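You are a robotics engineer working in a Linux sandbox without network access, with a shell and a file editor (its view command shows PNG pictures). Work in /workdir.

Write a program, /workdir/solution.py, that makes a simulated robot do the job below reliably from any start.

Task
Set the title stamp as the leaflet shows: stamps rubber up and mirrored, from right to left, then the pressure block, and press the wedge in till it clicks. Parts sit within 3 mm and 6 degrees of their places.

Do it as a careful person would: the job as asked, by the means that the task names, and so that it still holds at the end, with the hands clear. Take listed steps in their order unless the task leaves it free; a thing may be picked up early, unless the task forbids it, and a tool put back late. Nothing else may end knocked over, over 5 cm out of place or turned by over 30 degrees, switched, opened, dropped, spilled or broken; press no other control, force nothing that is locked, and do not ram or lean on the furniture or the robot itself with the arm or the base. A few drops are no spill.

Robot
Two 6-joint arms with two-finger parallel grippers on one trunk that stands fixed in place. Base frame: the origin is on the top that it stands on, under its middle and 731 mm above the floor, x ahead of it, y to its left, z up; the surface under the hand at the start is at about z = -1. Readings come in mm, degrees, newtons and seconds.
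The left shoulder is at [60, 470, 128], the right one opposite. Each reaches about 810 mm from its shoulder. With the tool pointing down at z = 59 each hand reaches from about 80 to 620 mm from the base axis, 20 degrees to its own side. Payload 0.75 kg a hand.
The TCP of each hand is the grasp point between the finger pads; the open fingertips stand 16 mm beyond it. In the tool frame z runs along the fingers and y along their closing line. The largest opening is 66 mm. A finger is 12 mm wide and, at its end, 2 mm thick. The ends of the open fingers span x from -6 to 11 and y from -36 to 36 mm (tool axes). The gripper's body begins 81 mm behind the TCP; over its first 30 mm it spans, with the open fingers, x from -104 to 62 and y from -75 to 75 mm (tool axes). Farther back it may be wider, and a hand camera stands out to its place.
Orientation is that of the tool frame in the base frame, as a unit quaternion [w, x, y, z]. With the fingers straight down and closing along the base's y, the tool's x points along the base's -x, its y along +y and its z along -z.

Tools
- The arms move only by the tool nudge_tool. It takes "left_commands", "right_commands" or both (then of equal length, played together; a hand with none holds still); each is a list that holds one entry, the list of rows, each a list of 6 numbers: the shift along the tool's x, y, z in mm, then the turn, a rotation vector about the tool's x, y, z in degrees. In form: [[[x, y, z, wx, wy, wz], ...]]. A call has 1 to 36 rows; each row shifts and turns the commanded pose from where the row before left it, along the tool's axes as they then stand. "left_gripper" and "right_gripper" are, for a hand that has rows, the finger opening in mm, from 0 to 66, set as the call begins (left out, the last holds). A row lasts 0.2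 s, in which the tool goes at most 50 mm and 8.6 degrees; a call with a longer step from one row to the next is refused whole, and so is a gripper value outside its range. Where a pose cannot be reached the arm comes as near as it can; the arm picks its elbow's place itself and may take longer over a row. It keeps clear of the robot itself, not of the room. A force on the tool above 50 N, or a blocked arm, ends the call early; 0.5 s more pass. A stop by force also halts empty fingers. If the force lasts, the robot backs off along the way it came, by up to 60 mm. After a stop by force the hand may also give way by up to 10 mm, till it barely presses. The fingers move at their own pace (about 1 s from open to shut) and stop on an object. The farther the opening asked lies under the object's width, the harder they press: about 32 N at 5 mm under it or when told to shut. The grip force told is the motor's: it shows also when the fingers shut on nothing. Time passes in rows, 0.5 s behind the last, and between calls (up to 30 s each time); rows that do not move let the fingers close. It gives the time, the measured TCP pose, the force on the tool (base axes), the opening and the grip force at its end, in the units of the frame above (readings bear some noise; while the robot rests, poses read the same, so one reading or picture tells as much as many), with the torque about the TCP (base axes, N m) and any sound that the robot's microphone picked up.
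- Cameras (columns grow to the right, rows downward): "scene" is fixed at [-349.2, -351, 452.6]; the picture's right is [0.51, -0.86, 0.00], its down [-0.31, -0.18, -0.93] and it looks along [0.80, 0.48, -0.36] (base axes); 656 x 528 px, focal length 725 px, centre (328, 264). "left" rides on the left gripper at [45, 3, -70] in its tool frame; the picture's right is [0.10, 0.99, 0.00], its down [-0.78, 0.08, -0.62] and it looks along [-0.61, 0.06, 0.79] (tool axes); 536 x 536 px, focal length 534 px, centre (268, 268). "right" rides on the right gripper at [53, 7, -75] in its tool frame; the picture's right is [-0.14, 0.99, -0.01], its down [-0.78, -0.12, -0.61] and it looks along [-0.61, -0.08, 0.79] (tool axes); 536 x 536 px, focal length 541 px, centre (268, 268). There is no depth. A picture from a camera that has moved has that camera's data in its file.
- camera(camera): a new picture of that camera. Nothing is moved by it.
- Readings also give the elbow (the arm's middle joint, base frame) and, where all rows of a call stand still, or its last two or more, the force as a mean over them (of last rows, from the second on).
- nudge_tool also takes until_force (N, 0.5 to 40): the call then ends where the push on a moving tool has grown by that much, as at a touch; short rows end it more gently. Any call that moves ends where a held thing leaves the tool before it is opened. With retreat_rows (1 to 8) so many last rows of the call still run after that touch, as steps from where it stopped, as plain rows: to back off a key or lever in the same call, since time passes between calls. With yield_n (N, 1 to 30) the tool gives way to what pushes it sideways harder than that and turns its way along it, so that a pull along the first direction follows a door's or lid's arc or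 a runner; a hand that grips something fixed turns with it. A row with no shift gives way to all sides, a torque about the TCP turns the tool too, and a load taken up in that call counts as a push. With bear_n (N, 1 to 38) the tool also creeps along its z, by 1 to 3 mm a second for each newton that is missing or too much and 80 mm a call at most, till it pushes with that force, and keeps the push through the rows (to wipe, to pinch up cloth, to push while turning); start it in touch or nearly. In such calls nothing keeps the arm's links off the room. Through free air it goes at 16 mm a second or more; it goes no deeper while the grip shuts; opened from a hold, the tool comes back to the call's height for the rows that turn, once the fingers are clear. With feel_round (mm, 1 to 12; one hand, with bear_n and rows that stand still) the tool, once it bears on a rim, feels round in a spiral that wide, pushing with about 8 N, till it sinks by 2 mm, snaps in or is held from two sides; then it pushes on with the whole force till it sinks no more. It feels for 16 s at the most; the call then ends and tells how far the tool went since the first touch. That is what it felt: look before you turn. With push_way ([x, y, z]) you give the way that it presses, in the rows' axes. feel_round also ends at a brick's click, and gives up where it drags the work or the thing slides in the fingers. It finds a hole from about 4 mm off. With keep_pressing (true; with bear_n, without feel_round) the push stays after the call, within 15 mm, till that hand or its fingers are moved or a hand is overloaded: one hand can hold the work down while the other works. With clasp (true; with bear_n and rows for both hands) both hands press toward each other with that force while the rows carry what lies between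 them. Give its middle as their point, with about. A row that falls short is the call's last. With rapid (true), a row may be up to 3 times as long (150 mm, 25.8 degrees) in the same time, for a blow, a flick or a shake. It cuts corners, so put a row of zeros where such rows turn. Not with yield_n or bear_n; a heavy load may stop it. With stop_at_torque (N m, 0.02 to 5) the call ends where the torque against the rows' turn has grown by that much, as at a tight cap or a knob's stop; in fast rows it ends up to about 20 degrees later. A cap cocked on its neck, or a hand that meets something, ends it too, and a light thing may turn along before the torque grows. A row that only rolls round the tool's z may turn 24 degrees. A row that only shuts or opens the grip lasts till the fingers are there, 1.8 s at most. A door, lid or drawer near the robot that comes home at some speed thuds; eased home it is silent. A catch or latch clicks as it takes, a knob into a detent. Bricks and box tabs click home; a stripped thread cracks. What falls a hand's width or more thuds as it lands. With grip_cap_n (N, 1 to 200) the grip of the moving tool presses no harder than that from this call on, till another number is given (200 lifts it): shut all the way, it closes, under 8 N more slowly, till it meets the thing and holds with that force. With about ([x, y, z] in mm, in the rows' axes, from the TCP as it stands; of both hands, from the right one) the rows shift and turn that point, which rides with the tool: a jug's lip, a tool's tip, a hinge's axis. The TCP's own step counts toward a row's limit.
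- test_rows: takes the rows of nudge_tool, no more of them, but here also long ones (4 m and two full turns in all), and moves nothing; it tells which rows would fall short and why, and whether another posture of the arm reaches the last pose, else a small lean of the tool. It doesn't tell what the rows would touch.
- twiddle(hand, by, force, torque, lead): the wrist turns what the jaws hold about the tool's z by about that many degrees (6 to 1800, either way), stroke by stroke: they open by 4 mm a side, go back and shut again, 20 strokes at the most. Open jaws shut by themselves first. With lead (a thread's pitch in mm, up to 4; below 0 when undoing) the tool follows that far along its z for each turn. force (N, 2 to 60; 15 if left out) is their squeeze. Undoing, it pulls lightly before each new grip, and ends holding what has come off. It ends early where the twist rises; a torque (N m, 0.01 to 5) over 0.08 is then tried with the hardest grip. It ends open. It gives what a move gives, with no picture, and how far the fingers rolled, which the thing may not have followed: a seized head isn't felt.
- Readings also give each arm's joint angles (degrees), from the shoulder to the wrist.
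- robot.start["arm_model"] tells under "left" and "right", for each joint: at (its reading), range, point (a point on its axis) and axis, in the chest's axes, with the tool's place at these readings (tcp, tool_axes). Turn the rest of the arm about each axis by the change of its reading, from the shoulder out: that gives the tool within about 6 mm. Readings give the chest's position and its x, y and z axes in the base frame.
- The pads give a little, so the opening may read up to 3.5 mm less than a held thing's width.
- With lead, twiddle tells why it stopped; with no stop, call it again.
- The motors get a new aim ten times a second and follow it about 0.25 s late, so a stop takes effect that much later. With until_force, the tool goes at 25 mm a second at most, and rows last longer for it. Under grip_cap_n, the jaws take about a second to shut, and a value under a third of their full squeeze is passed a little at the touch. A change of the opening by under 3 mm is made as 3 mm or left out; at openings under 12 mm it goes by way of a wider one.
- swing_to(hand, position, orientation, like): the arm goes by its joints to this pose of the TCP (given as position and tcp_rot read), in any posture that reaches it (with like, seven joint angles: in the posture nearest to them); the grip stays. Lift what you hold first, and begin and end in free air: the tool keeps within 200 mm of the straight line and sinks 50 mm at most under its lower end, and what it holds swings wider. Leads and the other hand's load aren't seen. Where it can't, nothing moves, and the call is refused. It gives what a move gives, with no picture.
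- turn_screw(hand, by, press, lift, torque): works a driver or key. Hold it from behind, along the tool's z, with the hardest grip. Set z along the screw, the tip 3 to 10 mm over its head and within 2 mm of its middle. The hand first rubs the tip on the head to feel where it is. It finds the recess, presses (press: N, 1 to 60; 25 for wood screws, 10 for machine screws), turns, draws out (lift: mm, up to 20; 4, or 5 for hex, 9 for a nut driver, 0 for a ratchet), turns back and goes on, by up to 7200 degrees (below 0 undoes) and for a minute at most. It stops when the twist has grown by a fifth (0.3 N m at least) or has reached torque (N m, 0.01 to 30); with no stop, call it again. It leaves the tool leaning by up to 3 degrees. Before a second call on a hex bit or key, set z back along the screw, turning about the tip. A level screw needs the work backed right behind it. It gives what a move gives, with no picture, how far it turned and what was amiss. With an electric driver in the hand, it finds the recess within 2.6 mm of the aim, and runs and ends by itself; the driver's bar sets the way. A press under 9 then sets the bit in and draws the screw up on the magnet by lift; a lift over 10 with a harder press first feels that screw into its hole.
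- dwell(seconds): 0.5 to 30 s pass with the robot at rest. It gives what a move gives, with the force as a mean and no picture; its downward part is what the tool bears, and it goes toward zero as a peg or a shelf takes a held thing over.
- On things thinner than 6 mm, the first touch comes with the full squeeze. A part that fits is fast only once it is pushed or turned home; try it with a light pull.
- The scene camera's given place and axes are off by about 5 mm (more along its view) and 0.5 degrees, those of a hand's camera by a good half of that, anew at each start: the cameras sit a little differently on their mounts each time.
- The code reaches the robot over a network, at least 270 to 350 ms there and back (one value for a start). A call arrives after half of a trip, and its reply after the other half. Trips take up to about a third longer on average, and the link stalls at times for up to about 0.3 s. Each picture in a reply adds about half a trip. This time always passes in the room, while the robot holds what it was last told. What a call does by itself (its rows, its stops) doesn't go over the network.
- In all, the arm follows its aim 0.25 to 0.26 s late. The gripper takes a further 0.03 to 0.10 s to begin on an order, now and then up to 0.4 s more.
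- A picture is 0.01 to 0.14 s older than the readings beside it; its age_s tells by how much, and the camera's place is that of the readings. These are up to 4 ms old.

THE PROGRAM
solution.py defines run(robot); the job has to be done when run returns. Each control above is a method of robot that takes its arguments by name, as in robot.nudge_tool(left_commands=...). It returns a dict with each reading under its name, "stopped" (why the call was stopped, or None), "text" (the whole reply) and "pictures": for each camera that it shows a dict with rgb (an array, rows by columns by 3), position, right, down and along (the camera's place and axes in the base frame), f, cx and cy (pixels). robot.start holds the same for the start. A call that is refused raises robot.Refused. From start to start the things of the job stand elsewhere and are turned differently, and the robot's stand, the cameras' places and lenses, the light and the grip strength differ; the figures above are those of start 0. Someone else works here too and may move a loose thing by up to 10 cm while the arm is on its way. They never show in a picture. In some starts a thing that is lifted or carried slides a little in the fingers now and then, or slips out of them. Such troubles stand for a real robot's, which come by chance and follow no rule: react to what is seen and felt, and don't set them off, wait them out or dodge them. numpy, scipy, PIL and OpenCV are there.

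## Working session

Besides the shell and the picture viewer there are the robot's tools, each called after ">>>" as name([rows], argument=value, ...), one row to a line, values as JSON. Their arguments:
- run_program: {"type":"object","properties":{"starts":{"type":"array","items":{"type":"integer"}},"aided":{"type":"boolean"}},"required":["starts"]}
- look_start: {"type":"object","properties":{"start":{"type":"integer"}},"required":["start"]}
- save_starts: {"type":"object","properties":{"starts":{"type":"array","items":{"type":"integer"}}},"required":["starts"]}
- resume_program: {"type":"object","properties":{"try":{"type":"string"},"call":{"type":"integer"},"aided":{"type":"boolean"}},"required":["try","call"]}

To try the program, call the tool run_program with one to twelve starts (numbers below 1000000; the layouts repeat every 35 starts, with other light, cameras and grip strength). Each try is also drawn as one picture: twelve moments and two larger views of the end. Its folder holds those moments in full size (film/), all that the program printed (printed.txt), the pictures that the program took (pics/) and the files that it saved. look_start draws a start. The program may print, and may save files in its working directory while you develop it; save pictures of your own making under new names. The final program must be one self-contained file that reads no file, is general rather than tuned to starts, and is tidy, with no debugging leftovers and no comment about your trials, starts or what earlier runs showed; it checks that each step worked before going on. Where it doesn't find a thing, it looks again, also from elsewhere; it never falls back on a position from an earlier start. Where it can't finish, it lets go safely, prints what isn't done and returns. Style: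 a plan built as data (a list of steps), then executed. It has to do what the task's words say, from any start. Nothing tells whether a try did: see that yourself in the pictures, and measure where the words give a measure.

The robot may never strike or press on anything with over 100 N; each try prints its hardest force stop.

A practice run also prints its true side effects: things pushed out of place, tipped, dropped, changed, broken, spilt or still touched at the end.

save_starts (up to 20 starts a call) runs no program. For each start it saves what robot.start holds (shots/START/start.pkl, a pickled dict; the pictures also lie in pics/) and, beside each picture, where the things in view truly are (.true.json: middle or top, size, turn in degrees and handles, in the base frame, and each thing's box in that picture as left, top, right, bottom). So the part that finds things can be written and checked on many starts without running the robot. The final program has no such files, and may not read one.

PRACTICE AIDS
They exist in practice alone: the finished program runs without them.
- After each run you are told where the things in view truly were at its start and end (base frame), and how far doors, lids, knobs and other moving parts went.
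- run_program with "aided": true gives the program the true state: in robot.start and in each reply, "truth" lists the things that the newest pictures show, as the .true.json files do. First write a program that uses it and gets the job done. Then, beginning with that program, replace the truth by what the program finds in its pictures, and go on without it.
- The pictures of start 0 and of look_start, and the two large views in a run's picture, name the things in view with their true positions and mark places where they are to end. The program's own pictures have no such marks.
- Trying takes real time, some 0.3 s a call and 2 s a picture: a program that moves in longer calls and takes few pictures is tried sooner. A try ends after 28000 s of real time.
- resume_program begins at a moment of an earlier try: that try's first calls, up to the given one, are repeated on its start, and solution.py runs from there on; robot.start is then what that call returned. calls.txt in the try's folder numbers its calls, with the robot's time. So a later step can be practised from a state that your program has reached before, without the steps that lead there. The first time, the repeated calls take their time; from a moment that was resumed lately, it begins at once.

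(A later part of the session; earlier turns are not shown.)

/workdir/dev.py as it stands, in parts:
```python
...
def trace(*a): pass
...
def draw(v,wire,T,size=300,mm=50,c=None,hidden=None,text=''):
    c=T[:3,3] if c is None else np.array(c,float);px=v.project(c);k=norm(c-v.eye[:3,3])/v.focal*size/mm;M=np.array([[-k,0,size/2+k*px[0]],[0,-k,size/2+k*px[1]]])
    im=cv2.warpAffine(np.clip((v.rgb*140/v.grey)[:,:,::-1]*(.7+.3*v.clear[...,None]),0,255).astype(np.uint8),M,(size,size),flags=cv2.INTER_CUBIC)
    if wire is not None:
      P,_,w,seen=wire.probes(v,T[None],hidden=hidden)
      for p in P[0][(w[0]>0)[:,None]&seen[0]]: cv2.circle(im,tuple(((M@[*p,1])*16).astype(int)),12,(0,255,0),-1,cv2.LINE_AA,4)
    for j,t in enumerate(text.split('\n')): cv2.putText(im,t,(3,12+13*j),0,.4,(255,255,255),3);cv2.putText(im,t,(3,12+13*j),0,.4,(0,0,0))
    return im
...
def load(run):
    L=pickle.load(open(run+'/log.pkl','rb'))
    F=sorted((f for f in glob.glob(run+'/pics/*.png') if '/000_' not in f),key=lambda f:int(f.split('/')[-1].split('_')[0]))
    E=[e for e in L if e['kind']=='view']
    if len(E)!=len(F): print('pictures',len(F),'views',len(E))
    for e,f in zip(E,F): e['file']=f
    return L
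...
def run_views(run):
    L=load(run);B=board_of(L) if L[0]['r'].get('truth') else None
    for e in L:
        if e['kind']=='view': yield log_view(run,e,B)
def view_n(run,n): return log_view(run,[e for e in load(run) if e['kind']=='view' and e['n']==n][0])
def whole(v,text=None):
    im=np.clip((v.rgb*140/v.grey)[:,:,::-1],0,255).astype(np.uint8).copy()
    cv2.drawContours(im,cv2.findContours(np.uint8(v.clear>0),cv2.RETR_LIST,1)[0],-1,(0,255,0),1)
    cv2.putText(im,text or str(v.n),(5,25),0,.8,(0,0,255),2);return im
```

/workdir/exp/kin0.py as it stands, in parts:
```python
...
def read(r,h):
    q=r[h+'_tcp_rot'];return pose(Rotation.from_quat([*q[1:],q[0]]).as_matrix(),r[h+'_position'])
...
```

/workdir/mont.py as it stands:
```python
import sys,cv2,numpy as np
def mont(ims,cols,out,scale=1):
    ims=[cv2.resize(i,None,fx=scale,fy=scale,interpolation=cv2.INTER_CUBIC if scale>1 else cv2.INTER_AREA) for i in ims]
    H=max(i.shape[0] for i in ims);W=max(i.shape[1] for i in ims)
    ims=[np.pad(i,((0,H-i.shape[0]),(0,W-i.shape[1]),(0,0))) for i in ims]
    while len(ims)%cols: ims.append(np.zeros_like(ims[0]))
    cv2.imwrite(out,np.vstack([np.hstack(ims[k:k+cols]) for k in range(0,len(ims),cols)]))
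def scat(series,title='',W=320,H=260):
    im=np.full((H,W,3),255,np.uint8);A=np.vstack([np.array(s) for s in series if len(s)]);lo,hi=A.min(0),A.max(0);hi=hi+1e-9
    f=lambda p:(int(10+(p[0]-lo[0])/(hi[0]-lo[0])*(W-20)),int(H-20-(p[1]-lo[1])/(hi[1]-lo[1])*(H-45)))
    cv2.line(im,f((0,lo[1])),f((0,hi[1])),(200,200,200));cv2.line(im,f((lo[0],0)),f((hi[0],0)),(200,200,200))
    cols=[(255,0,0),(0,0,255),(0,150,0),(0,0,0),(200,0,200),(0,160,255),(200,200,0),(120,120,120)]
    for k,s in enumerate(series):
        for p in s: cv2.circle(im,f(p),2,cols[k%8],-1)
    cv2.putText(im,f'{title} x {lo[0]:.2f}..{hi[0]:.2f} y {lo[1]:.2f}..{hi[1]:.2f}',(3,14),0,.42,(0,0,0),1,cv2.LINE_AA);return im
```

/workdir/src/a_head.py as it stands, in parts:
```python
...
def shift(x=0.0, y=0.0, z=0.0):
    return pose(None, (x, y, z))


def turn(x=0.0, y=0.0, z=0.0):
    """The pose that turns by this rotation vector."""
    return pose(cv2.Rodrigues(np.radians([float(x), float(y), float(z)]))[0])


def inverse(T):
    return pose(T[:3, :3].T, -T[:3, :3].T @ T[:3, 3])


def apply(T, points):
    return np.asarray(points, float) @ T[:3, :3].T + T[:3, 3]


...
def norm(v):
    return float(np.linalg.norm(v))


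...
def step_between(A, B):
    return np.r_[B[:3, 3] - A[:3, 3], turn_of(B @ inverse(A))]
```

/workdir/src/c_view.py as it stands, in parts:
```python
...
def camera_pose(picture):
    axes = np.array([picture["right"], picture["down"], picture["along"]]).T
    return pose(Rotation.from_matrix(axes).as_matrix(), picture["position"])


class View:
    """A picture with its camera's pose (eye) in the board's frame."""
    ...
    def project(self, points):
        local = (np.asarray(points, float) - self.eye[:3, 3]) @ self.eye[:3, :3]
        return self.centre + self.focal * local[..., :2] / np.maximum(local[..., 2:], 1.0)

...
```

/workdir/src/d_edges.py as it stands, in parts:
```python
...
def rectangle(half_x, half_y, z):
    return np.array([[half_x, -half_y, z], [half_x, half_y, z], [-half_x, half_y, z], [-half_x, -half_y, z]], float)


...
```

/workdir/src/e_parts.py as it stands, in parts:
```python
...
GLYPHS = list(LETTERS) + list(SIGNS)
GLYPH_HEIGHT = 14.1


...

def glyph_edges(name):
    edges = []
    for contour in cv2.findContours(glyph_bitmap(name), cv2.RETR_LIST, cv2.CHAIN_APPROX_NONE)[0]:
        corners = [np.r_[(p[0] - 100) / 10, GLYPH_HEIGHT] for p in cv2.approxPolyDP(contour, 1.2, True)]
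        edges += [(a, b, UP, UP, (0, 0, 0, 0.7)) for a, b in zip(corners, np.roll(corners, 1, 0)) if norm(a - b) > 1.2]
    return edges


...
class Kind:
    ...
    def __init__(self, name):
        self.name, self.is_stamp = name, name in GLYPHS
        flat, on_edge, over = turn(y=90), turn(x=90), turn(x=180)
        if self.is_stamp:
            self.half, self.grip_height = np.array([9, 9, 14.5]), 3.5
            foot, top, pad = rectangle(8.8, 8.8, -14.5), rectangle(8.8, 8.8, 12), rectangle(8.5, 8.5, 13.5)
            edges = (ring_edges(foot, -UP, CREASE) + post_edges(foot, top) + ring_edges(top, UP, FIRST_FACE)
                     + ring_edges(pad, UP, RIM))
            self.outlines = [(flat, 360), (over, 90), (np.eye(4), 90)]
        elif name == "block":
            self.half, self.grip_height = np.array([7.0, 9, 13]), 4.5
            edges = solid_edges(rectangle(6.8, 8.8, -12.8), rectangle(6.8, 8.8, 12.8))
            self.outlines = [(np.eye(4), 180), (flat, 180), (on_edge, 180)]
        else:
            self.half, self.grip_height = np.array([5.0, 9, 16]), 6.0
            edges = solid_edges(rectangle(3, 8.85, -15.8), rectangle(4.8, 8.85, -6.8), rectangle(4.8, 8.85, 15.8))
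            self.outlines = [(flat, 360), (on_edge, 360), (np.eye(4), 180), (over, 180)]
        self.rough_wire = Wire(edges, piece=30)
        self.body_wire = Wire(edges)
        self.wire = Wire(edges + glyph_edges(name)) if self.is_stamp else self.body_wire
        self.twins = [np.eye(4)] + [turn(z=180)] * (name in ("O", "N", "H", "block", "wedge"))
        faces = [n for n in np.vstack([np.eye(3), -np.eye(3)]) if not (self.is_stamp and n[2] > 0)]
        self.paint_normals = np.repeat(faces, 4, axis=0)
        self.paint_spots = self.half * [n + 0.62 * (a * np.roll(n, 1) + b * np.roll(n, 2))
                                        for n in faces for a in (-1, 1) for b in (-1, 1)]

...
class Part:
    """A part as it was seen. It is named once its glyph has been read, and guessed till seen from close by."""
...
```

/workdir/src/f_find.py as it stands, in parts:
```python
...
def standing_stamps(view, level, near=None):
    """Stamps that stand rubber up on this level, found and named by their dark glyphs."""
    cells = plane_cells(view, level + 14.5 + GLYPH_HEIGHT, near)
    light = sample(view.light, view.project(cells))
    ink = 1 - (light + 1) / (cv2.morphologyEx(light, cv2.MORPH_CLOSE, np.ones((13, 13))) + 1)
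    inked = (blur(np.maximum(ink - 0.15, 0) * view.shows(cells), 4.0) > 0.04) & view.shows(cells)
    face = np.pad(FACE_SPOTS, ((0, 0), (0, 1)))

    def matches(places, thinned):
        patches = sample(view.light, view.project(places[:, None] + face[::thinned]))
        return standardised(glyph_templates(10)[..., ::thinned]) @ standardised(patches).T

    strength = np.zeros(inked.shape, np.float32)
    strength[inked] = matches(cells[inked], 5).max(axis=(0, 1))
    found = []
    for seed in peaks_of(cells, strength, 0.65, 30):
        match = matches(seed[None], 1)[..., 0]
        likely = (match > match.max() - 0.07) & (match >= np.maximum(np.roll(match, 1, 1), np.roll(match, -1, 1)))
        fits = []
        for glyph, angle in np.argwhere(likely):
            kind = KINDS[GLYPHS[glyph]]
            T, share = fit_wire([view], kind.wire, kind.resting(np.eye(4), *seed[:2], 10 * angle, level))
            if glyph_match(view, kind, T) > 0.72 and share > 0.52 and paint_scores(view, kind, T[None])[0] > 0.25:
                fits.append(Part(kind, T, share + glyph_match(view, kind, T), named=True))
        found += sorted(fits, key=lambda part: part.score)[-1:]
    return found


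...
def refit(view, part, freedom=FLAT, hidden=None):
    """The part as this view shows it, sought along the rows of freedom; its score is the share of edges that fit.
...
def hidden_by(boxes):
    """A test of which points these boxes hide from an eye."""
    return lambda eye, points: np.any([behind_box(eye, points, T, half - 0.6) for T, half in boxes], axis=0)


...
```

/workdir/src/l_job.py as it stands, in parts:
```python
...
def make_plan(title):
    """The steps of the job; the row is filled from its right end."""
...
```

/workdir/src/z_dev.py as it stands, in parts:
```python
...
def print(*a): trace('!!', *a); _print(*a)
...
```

```bash
cd /workdir && python3 - <<'E'
import re
s=open('src/e_parts.py').read()
s=s.replace('''GLYPH_HEIGHT = 14.1
''','''STAMP_HALF = np.array([9, 9, 14.75])
GLYPH_HEIGHT = 14.3
''')
s=s.replace('''def glyph_edges(name):
    edges = []''','''def glyph_edges(name):
    """The raised sign's outline: at its foot where the camera sees its wall, else at its top."""
    edges = []''')
s=s.replace('''        edges += [(a, b, UP, UP, (0, 0, 0, 0.7)) for a, b in zip(corners, np.roll(corners, 1, 0)) if norm(a - b) > 1.2]
''','''        edges += [(a + rise * UP, b + rise * UP, np.cross(b - a, UP), UP, weights)
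                  for a, b in zip(corners, np.roll(corners, 1, 0)) if norm(a - b) > 1.2
                  for rise, weights in ((-0.5, (0, 0, 0, 0.7)), (0.5, (0, 0, 0.7, 0)))]
''')
s=s.replace('''np.array([9, 9, 14.5]), 3.5
            foot, top, pad = rectangle(8.8, 8.8, -14.5), rectangle(8.8, 8.8, 12), rectangle(8.5, 8.5, 13.5)''','''STAMP_HALF, 3.3
            foot, top, pad = rectangle(8.85, 8.85, -14.75), rectangle(8.85, 8.85, 12.3), rectangle(8.4, 8.4, 13.45)''')
open('src/e_parts.py','w').write(s)
s=open('src/f_find.py').read()
s=s.replace("level + 14.5 + GLYPH_HEIGHT","level + STAMP_HALF[2] + GLYPH_HEIGHT")
open('src/f_find.py','w').write(s)
E
cat > t21.py <<'E'
import dev,re
from dev import *
title='M O N T H heart O F star M E block wedge'.split()
plan=make_plan(title[:11]);R=[]
for run in sorted(glob.glob('runs/01[23]_*')):
    T=open(run+'/trace.txt').read().split('\n');i=0
    for j,l in enumerate(T):
        if l.startswith('    refit') and T[j-1].startswith(('  slid','  in')):
            n=int(l.split()[1]);name=l.split()[2]
            while title[i]!=name:i+=1
            if T[j-1].startswith('  in') and name!='wedge': continue
            v=view_n(run,n)
            if v.e['gap']<30: continue
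            hid=hidden_by(HOLDER+[(s.slot,s.kind.half) for s in plan[:i]])
            p=refit(v,Part(plan[i].kind,plan[i].slot,named=i<11),IN_CHANNEL,hid)
            st=step_between(plan[i].slot,p.pose);R.append([*st,p.score])
            if np.abs(st[:3]).max()>1 or np.abs(st[3:]).max()>2.5 or p.score<.65: print(run,n,name,st,round(p.score,2))
print(len(R),np.mean(R,0),np.std(R,0))
E
python3 t21.py
```

```text
Traceback (most recent call last):
  File "/workdir/t21.py", line 10, in <module>
    while title[i]!=name:i+=1
          ~~~~~^^^
IndexError: list index out of range
```

```bash
cd /workdir && sed -i 's/if l.startswith(.    refit.) and T/if l.startswith("    refit") and l.split()[2] in title[i:] and T/' t21.py && python3 t21.py
```

```text
runs/013_start14 121 N [ 1.1   0.03  1.44 -0.09 -1.29 -0.08] 0.93
runs/013_start14 212 T [ 0.91  0.09 -0.45 -0.57 -4.06 -0.04] 0.7
runs/013_start14 239 H [ 1.02  0.02  1.42 -0.03 -1.77 -0.21] 0.81
runs/013_start14 398 E [ 0.    0.08 -0.15 -0.63  3.42  0.01] 0.77
runs/013_start3 89 O [ 1.01  0.03  0.84 -0.06 -2.83 -0.17] 0.69
runs/013_start3 161 H [ 1.15  0.    0.96 -0.1  -1.92 -0.08] 0.88
runs/013_start3 207 O [ 1.1   0.04  0.94 -0.11 -2.38 -0.22] 0.7
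runs/013_start3 282 M [ 1.54  0.05  1.61 -0.06 -1.24 -0.09] 0.9
runs/013_start3 304 E [ 1.94  0.09  1.27 -0.67 -6.17 -0.27] 0.74
runs/013_start3 325 E [ 1.04  0.08 -0.58 -0.49 -0.39  0.06] 0.93
runs/013_start5 97 O [ 0.51  0.01 -1.41  0.05 -3.52  0.09] 0.72
runs/013_start5 165 T [ 0.66  0.08 -1.19 -0.38 -3.32 -0.1 ] 0.76
runs/013_start5 310 M [ 0.92 -0.01  1.92 -0.58 -1.24  0.06] 0.76
runs/013_start5 404 wedge [-0.32 -0.01  1.97  0.17 -0.54  0.12] 0.84
runs/013_start6 71 M [-1.27 -0.09 -1.01  0.55 -0.32  0.27] 0.96
runs/013_start6 160 T [ 0.09  0.09 -1.76 -0.35 -3.84 -0.1 ] 0.73
runs/013_start6 246 T [-0.79  0.03 -1.92 -0.36 -1.63 -0.09] 0.77
runs/013_start6 458 block [ 1.11 -0.01  0.4   0.07 -1.64  0.11] 0.85
runs/013_start6 569 wedge [ -3.05   0.06  -0.43  -0.07 -15.62  -0.38] 0.73
runs/013_start8 80 M [ 0.59 -0.05 -1.04  0.39  0.64  0.16] 0.85
runs/013_start8 149 T [ 0.45 -0.   -1.28  0.05  0.78  0.21] 0.83
runs/013_start8 258 F [ 1.46  0.06  0.78 -0.3  -5.53 -0.17] 0.72
runs/013_start8 321 M [  4.    -0.01   1.32   0.03 -10.52  -0.15] 0.59
runs/013_start8 348 E [ 1.48  0.09  1.14 -0.53 -5.22 -0.25] 0.68
runs/013_start8 430 wedge [ 0.52 -0.04  2.    0.22 -4.18  0.34] 0.67
73 [ 0.41  0.01  0.14 -0.04 -1.02 -0.    0.82] [0.81 0.04 0.82 0.26 2.64 0.15 0.08]
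```

```bash
cd /workdir && cat > t21.py <<'E'
import dev,re
from dev import *
title='M O N T H heart O F star M E block wedge'.split()
plan=make_plan(title[:11]);R=[];ims=[]
for run in sorted(glob.glob('runs/01[23]_*')):
    T=open(run+'/trace.txt').read().split('\n');i=0;Y=[]
    for j,l in enumerate(T):
        if l.startswith('    refit') and l.split()[2] in title[i:] and T[j-1].startswith(('  slid','  in')):
            n=int(l.split()[1]);name=l.split()[2]
            while title[i]!=name:i+=1
            if T[j-1].startswith('  in'): continue
            v=view_n(run,n)
            if v.e['gap']<30: continue
            hid=hidden_by(HOLDER+[(s.slot,s.kind.half) for s in plan[:i]])
            p=refit(v,Part(plan[i].kind,plan[i].slot,named=i<11),FLAT*[[.6],[.3],[.1]],hid)
            st=step_between(plan[i].slot,p.pose);R.append([*st,p.score]);Y.append(st[:2])
            if np.abs(st[:3]).max()>1.5 or np.abs(st[3:]).max()>2.5 or p.score<.75: print(run,n,name,st,round(p.score,2),v.on_grid);ims.append(draw(v,p.kind.wire,p.pose,400,45,hidden=hid,text=f'{run} {n}'))
    print(np.array(Y).T)
print(len(R),np.mean(R,0),np.std(R,0));mont(ims,4,'view/a.png',1)
E
python3 t21.py
```

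```text
[]
runs/013_start14 284 O [ 0.18 -0.02  0.    0.    0.   -0.  ] 0.75 True
runs/013_start14 378 E [0.61 0.22 0.   0.   0.   1.03] 0.73 True
runs/013_start14 398 E [ 0.22  0.02  0.    0.    0.   -0.  ] 0.71 True
[[ 0.17  0.06  0.4   0.33  0.19 -0.19  0.18  0.05  0.24  0.41  0.61  0.22 -0.03]
 [-0.71  0.58  0.88  0.26  0.89  0.05 -0.02 -0.01  0.06 -0.05  0.22  0.02  0.01]]
runs/013_start3 133 T [ 0.14 -0.02  0.    0.    0.    0.  ] 0.75 True
[[ 0.16  0.17  0.41  0.14  0.38  0.28  0.3  -0.02  0.4   0.46  0.5   0.67  0.23]
 [-0.01  0.83  0.41 -0.02  0.95 -0.    0.99  0.07  0.56  0.98  0.96  0.53  0.4 ]]
runs/013_start5 310 M [0.45 0.14 0.   0.   0.   0.  ] 0.74 True
[[ 0.08  0.38  0.29  0.15  0.53  0.36  0.55  0.22  0.25  0.46  0.45 -0.04  0.34]
 [-0.04 -0.73 -0.11  0.11 -0.48  0.34 -0.35  0.3   0.   -0.22  0.14  0.11  0.33]]
runs/013_start6 160 T [ 0.22 -0.48  0.    0.    0.    1.56] 0.71 True
runs/013_start6 246 T [-0.34 -0.03  0.    0.    0.   -0.  ] 0.73 True
runs/013_start6 387 star [0.25 0.15 0.   0.   0.   0.  ] 0.69 True
[[-0.96 -0.76  0.52 -0.43  0.22  0.5  -0.34  0.31  0.5   0.65  0.5   0.25  0.52  0.63  0.68]
 [-0.75  0.39  0.18  0.28 -0.48 -0.41 -0.03 -0.05 -0.08  0.13  0.34  0.15  0.03  0.38  0.27]]
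[]
runs/013_start8 193 heart [0.12 0.03 0.   0.   0.   0.  ] 0.74 True
runs/013_start8 321 M [ 0.27 -0.    0.    0.    0.    0.  ] 0.5 True
[[ 0.4   0.11  0.3   0.21  0.49  0.12  0.03  0.37  0.21  0.4   0.27  0.29  0.6   0.17]
 [-0.76 -0.67  0.31 -0.73 -0.07  0.03  0.62  0.59  0.2   0.3  -0.    0.85  0.42  0.38]]
68 [0.26 0.15 0.   0.   0.   0.29 0.82] [0.29 0.44 0.   0.   0.   0.62 0.07]
```

```bash
cd /workdir && grep -h leaflet runs/01[0-3]_*/trace.txt | cut -c1-200; cat > t22.py <<'E'
import dev,re
from dev import *
ims=[]
for run in sorted(glob.glob('runs/013_*')):
    for v in run_views(run):
        c=apply(inverse(LEAFLET),v.eye[:3,3]);d=inverse(LEAFLET)[:3,:3]@v.eye[:3,2];p=c-d*c[2]/d[2]
        if abs(p[1]-50)<12 and v.n<60: ims.append(whole(v,run[9:]+' %d'%v.n))
mont(ims,5,'view/a.png',.72)
E
python3 t22.py
```

```text
leaflet [[192.8  42.4]] [0.95 0.95 0.95 0.95 0.93 0.94 0.68 0.73 0.71 0.39 0.44] [0.37 0.55 0.18 0.31 0.15 0.31 0.3  0.08 0.1  0.01 0.01]
leaflet [[192.4  42.4]] [0.96 0.95 0.94 0.94 0.94 0.96 0.93 0.93 0.92 0.7  0.73] [0.32 0.51 0.19 0.32 0.17 0.34 0.52 0.12 0.27 0.2  0.19]
leaflet [[194.8  41.2]] [0.95 0.94 0.95 0.96 0.95 0.97 0.94 0.94 0.96 0.95 0.92] [0.29 0.51 0.19 0.34 0.18 0.36 0.53 0.15 0.3  0.4  0.18]
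leaflet [[190.4 101.6]] [0.38 0.4  0.4  0.39 0.41 0.49 0.45 0.39 0.35 0.29 0.49] [0.02 0.06 0.09 0.01 0.06 0.03 0.09 0.02 0.14 0.03 0.16]
leaflet [[182.   42.8]] [0.42 0.54 0.4  0.41 0.33 0.51 0.58 0.43 0.54 0.53 0.94] [0.08 0.02 0.01 0.03 0.04 0.02 0.04 0.06 0.02 0.12 0.19]
leaflet [[184.   42.8]] [0.36 0.56 0.35 0.59 0.3  0.68 0.56 0.86 0.97 0.95 0.95] [0.02 0.04 0.02 0.06 0.03 0.16 0.06 0.17 0.28 0.42 0.2 ]
leaflet [[186.4  42.4]] [0.95 0.94 0.96 0.96 0.95 0.97 0.94 0.94 0.97 0.97 0.92] [0.33 0.52 0.17 0.32 0.14 0.37 0.5  0.2  0.29 0.33 0.17]
leaflet [[194.8  41.2]] [0.94 0.93 0.95 0.94 0.93 0.95 0.92 0.89 0.88 0.59 0.72] [0.37 0.52 0.17 0.34 0.2  0.38 0.5  0.11 0.26 0.04 0.18]
leaflet [[195.2  41.2]] [0.92 0.93 0.93 0.96 0.94 0.95 0.94 0.94 0.95 0.92 0.91] [0.28 0.5  0.2  0.35 0.2  0.37 0.52 0.15 0.29 0.4  0.19]
leaflet [[199.2  46.8]] [0.91 0.95 0.94 0.95 0.93 0.96 0.96 0.93 0.96 0.93 0.89] [0.28 0.54 0.14 0.29 0.19 0.31 0.52 0.19 0.26 0.31 0.18]
```

View /workdir/view/a.png

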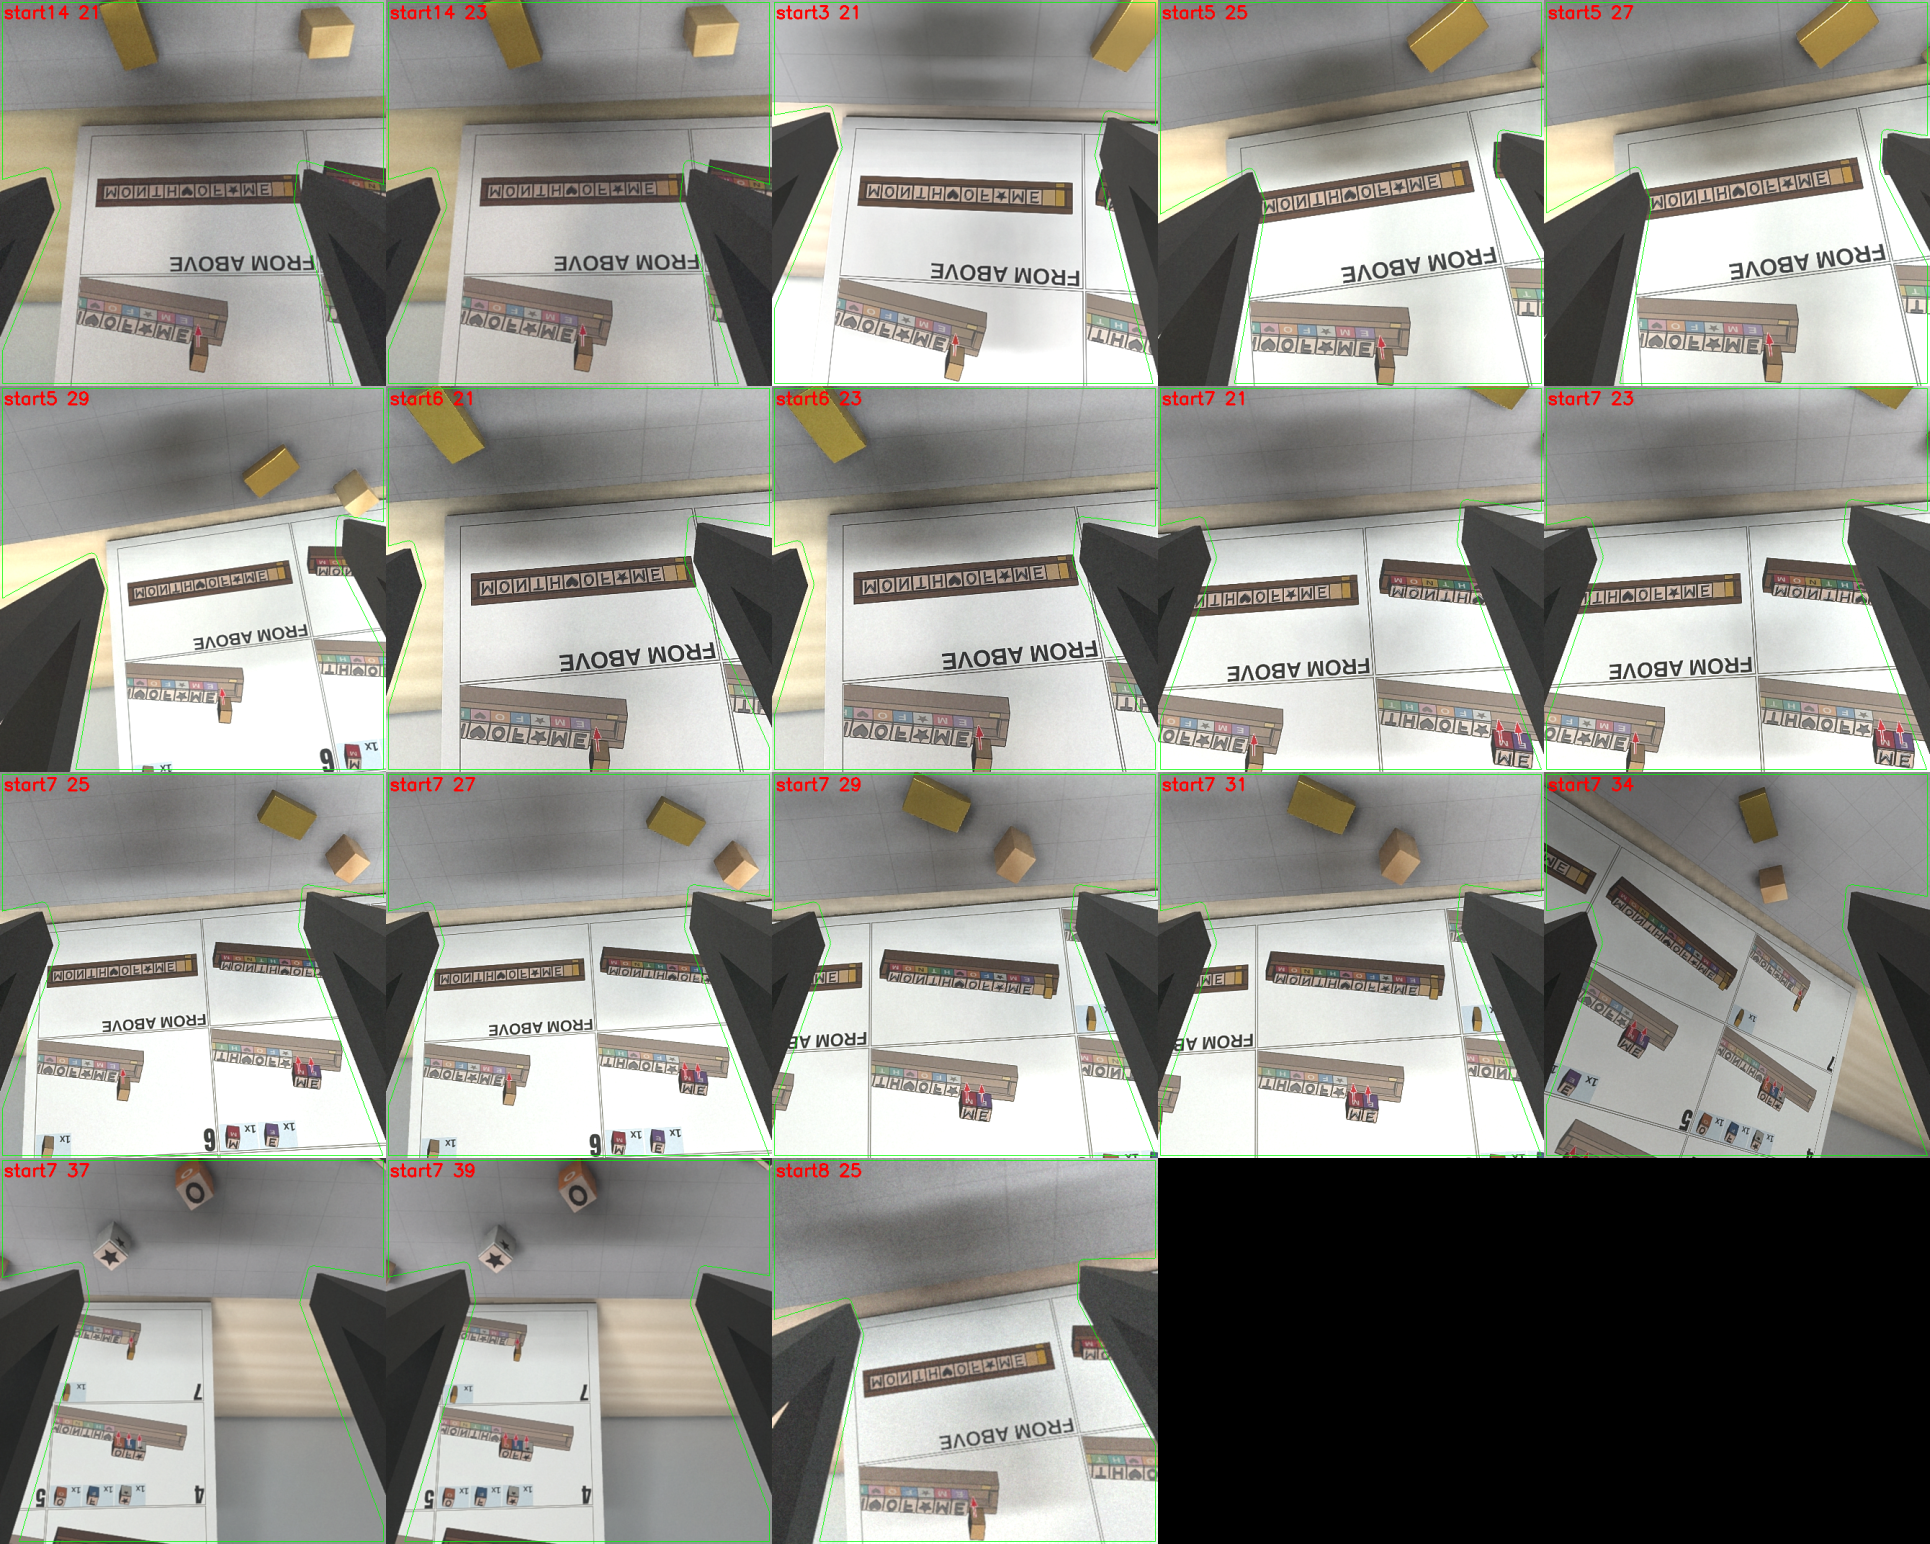

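```bash
cd /workdir && ls shots/7 shots/7/pics; python3 - <<'E'
import json,glob
from dev import *
for s in range(40):
    T={}
    for f in glob.glob(f'shots/{s}/**/*.true.json',recursive=True):
        d=json.load(open(f));d=d['things'] if isinstance(d,dict) else d
        for t in d: T[t['name']]=t
    H=T['stamp holder'];B=shift(*H['centre'][:2],H['foot_top_z'][0])@turn(z=H['yaw'])
    print(s,H['centre'],H['yaw'],[(k,apply(inverse(B),t['centre']).round().tolist(),t.get('yaw',0)-H['yaw'],t['size']) for k,t in T.items() if 'stamp' not in k and k not in('pressure block','locking wedge','spare peg','setting board')])
E
```

```text
shots/7:
pics
start.pkl

shots/7/pics:
000_left.json
000_left.png
000_left.true.json
000_right.json
000_right.png
000_right.true.json
000_scene.json
000_scene.png
000_scene.true.json
0 [323.0, 120.0, 28.0] -100.0 []
1 [301.0, 55.0, 20.0] -97.0 []
2 [289.0, 75.0, 21.0] -91.0 []
3 [278.0, -10.0, 21.0] -85.0 []
4 [288.0, -19.0, 27.0] -85.0 []
5 [220.0, -6.0, 20.0] -78.0 []
6 [305.0, 18.0, 21.0] -89.0 []
7 [308.0, -3.0, 24.0] -97.0 []
8 [300.0, 123.0, 26.0] -98.0 []
9 [276.0, 6.0, 20.0] -91.0 []
10 [293.0, -106.0, 26.0] -88.0 []
11 [263.0, -51.0, 29.0] -84.0 []
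12 [319.0, -47.0, 19.0] -86.0 []
13 [265.0, -28.0, 19.0] -78.0 []
14 [304.0, 26.0, 24.0] -87.0 []
15 [291.0, 11.0, 26.0] -86.0 []
16 [324.0, 40.0, 20.0] -91.0 []
17 [246.0, -39.0, 21.0] -78.0 []
18 [282.0, -57.0, 25.0] -79.0 []
19 [321.0, -49.0, 29.0] -85.0 []
20 [308.0, -39.0, 22.0] -79.0 []
21 [326.0, 92.0, 25.0] -97.0 []
22 [232.0, -33.0, 21.0] -76.0 []
23 [300.0, -1.0, 23.0] -88.0 []
24 [291.0, -17.0, 26.0] -85.0 []
25 [313.0, -4.0, 25.0] -97.0 []
26 [312.0, -8.0, 22.0] -81.0 []
27 [311.0, 35.0, 22.0] -99.0 []
28 [305.0, 43.0, 24.0] -97.0 []
29 [312.0, -9.0, 19.0] -81.0 []
30 [304.0, 4.0, 26.0] -92.0 []
31 [334.0, -80.0, 28.0] -84.0 []
32 [336.0, 82.0, 27.0] -95.0 []
33 [252.0, 5.0, 22.0] -92.0 []
34 [255.0, -50.0, 23.0] -81.0 []
35 [323.0, 120.0, 28.0] -100.0 []
36 [301.0, 55.0, 20.0] -97.0 []
37 [289.0, 75.0, 21.0] -91.0 []
38 [278.0, -10.0, 21.0] -85.0 []
39 [288.0, -19.0, 27.0] -85.0 []
```

```bash
cd /workdir && cat > t23.py <<'E'
import json,glob
from dev import *
ims=[]
for s in range(40):
    T={}
    for f in glob.glob(f'shots/{s}/**/*.true.json',recursive=True):
        d=json.load(open(f));d=d['things'] if isinstance(d,dict) else d
        for t in d: T[t['name']]=t
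    H=T['stamp holder'];B=shift(*H['centre'][:2],H['foot_top_z'][0])@turn(z=H['yaw'])
    p=pickle.load(open(f'shots/{s}/start.pkl','rb'))['pictures']['scene']
    v=View(p,inverse(B)@camera_pose(p));im=whole(v,str(s))
    cv2.polylines(im,[np.int32(v.project(apply(LEAFLET,[(-210,0,0),(210,0,0),(210,297,0),(-210,297,0)])))],True,(0,0,255),2)
    ims.append(im[:430])
mont(ims,7,'view/a.png',.43)
E
python3 t23.py
```

```text
(no output)
```

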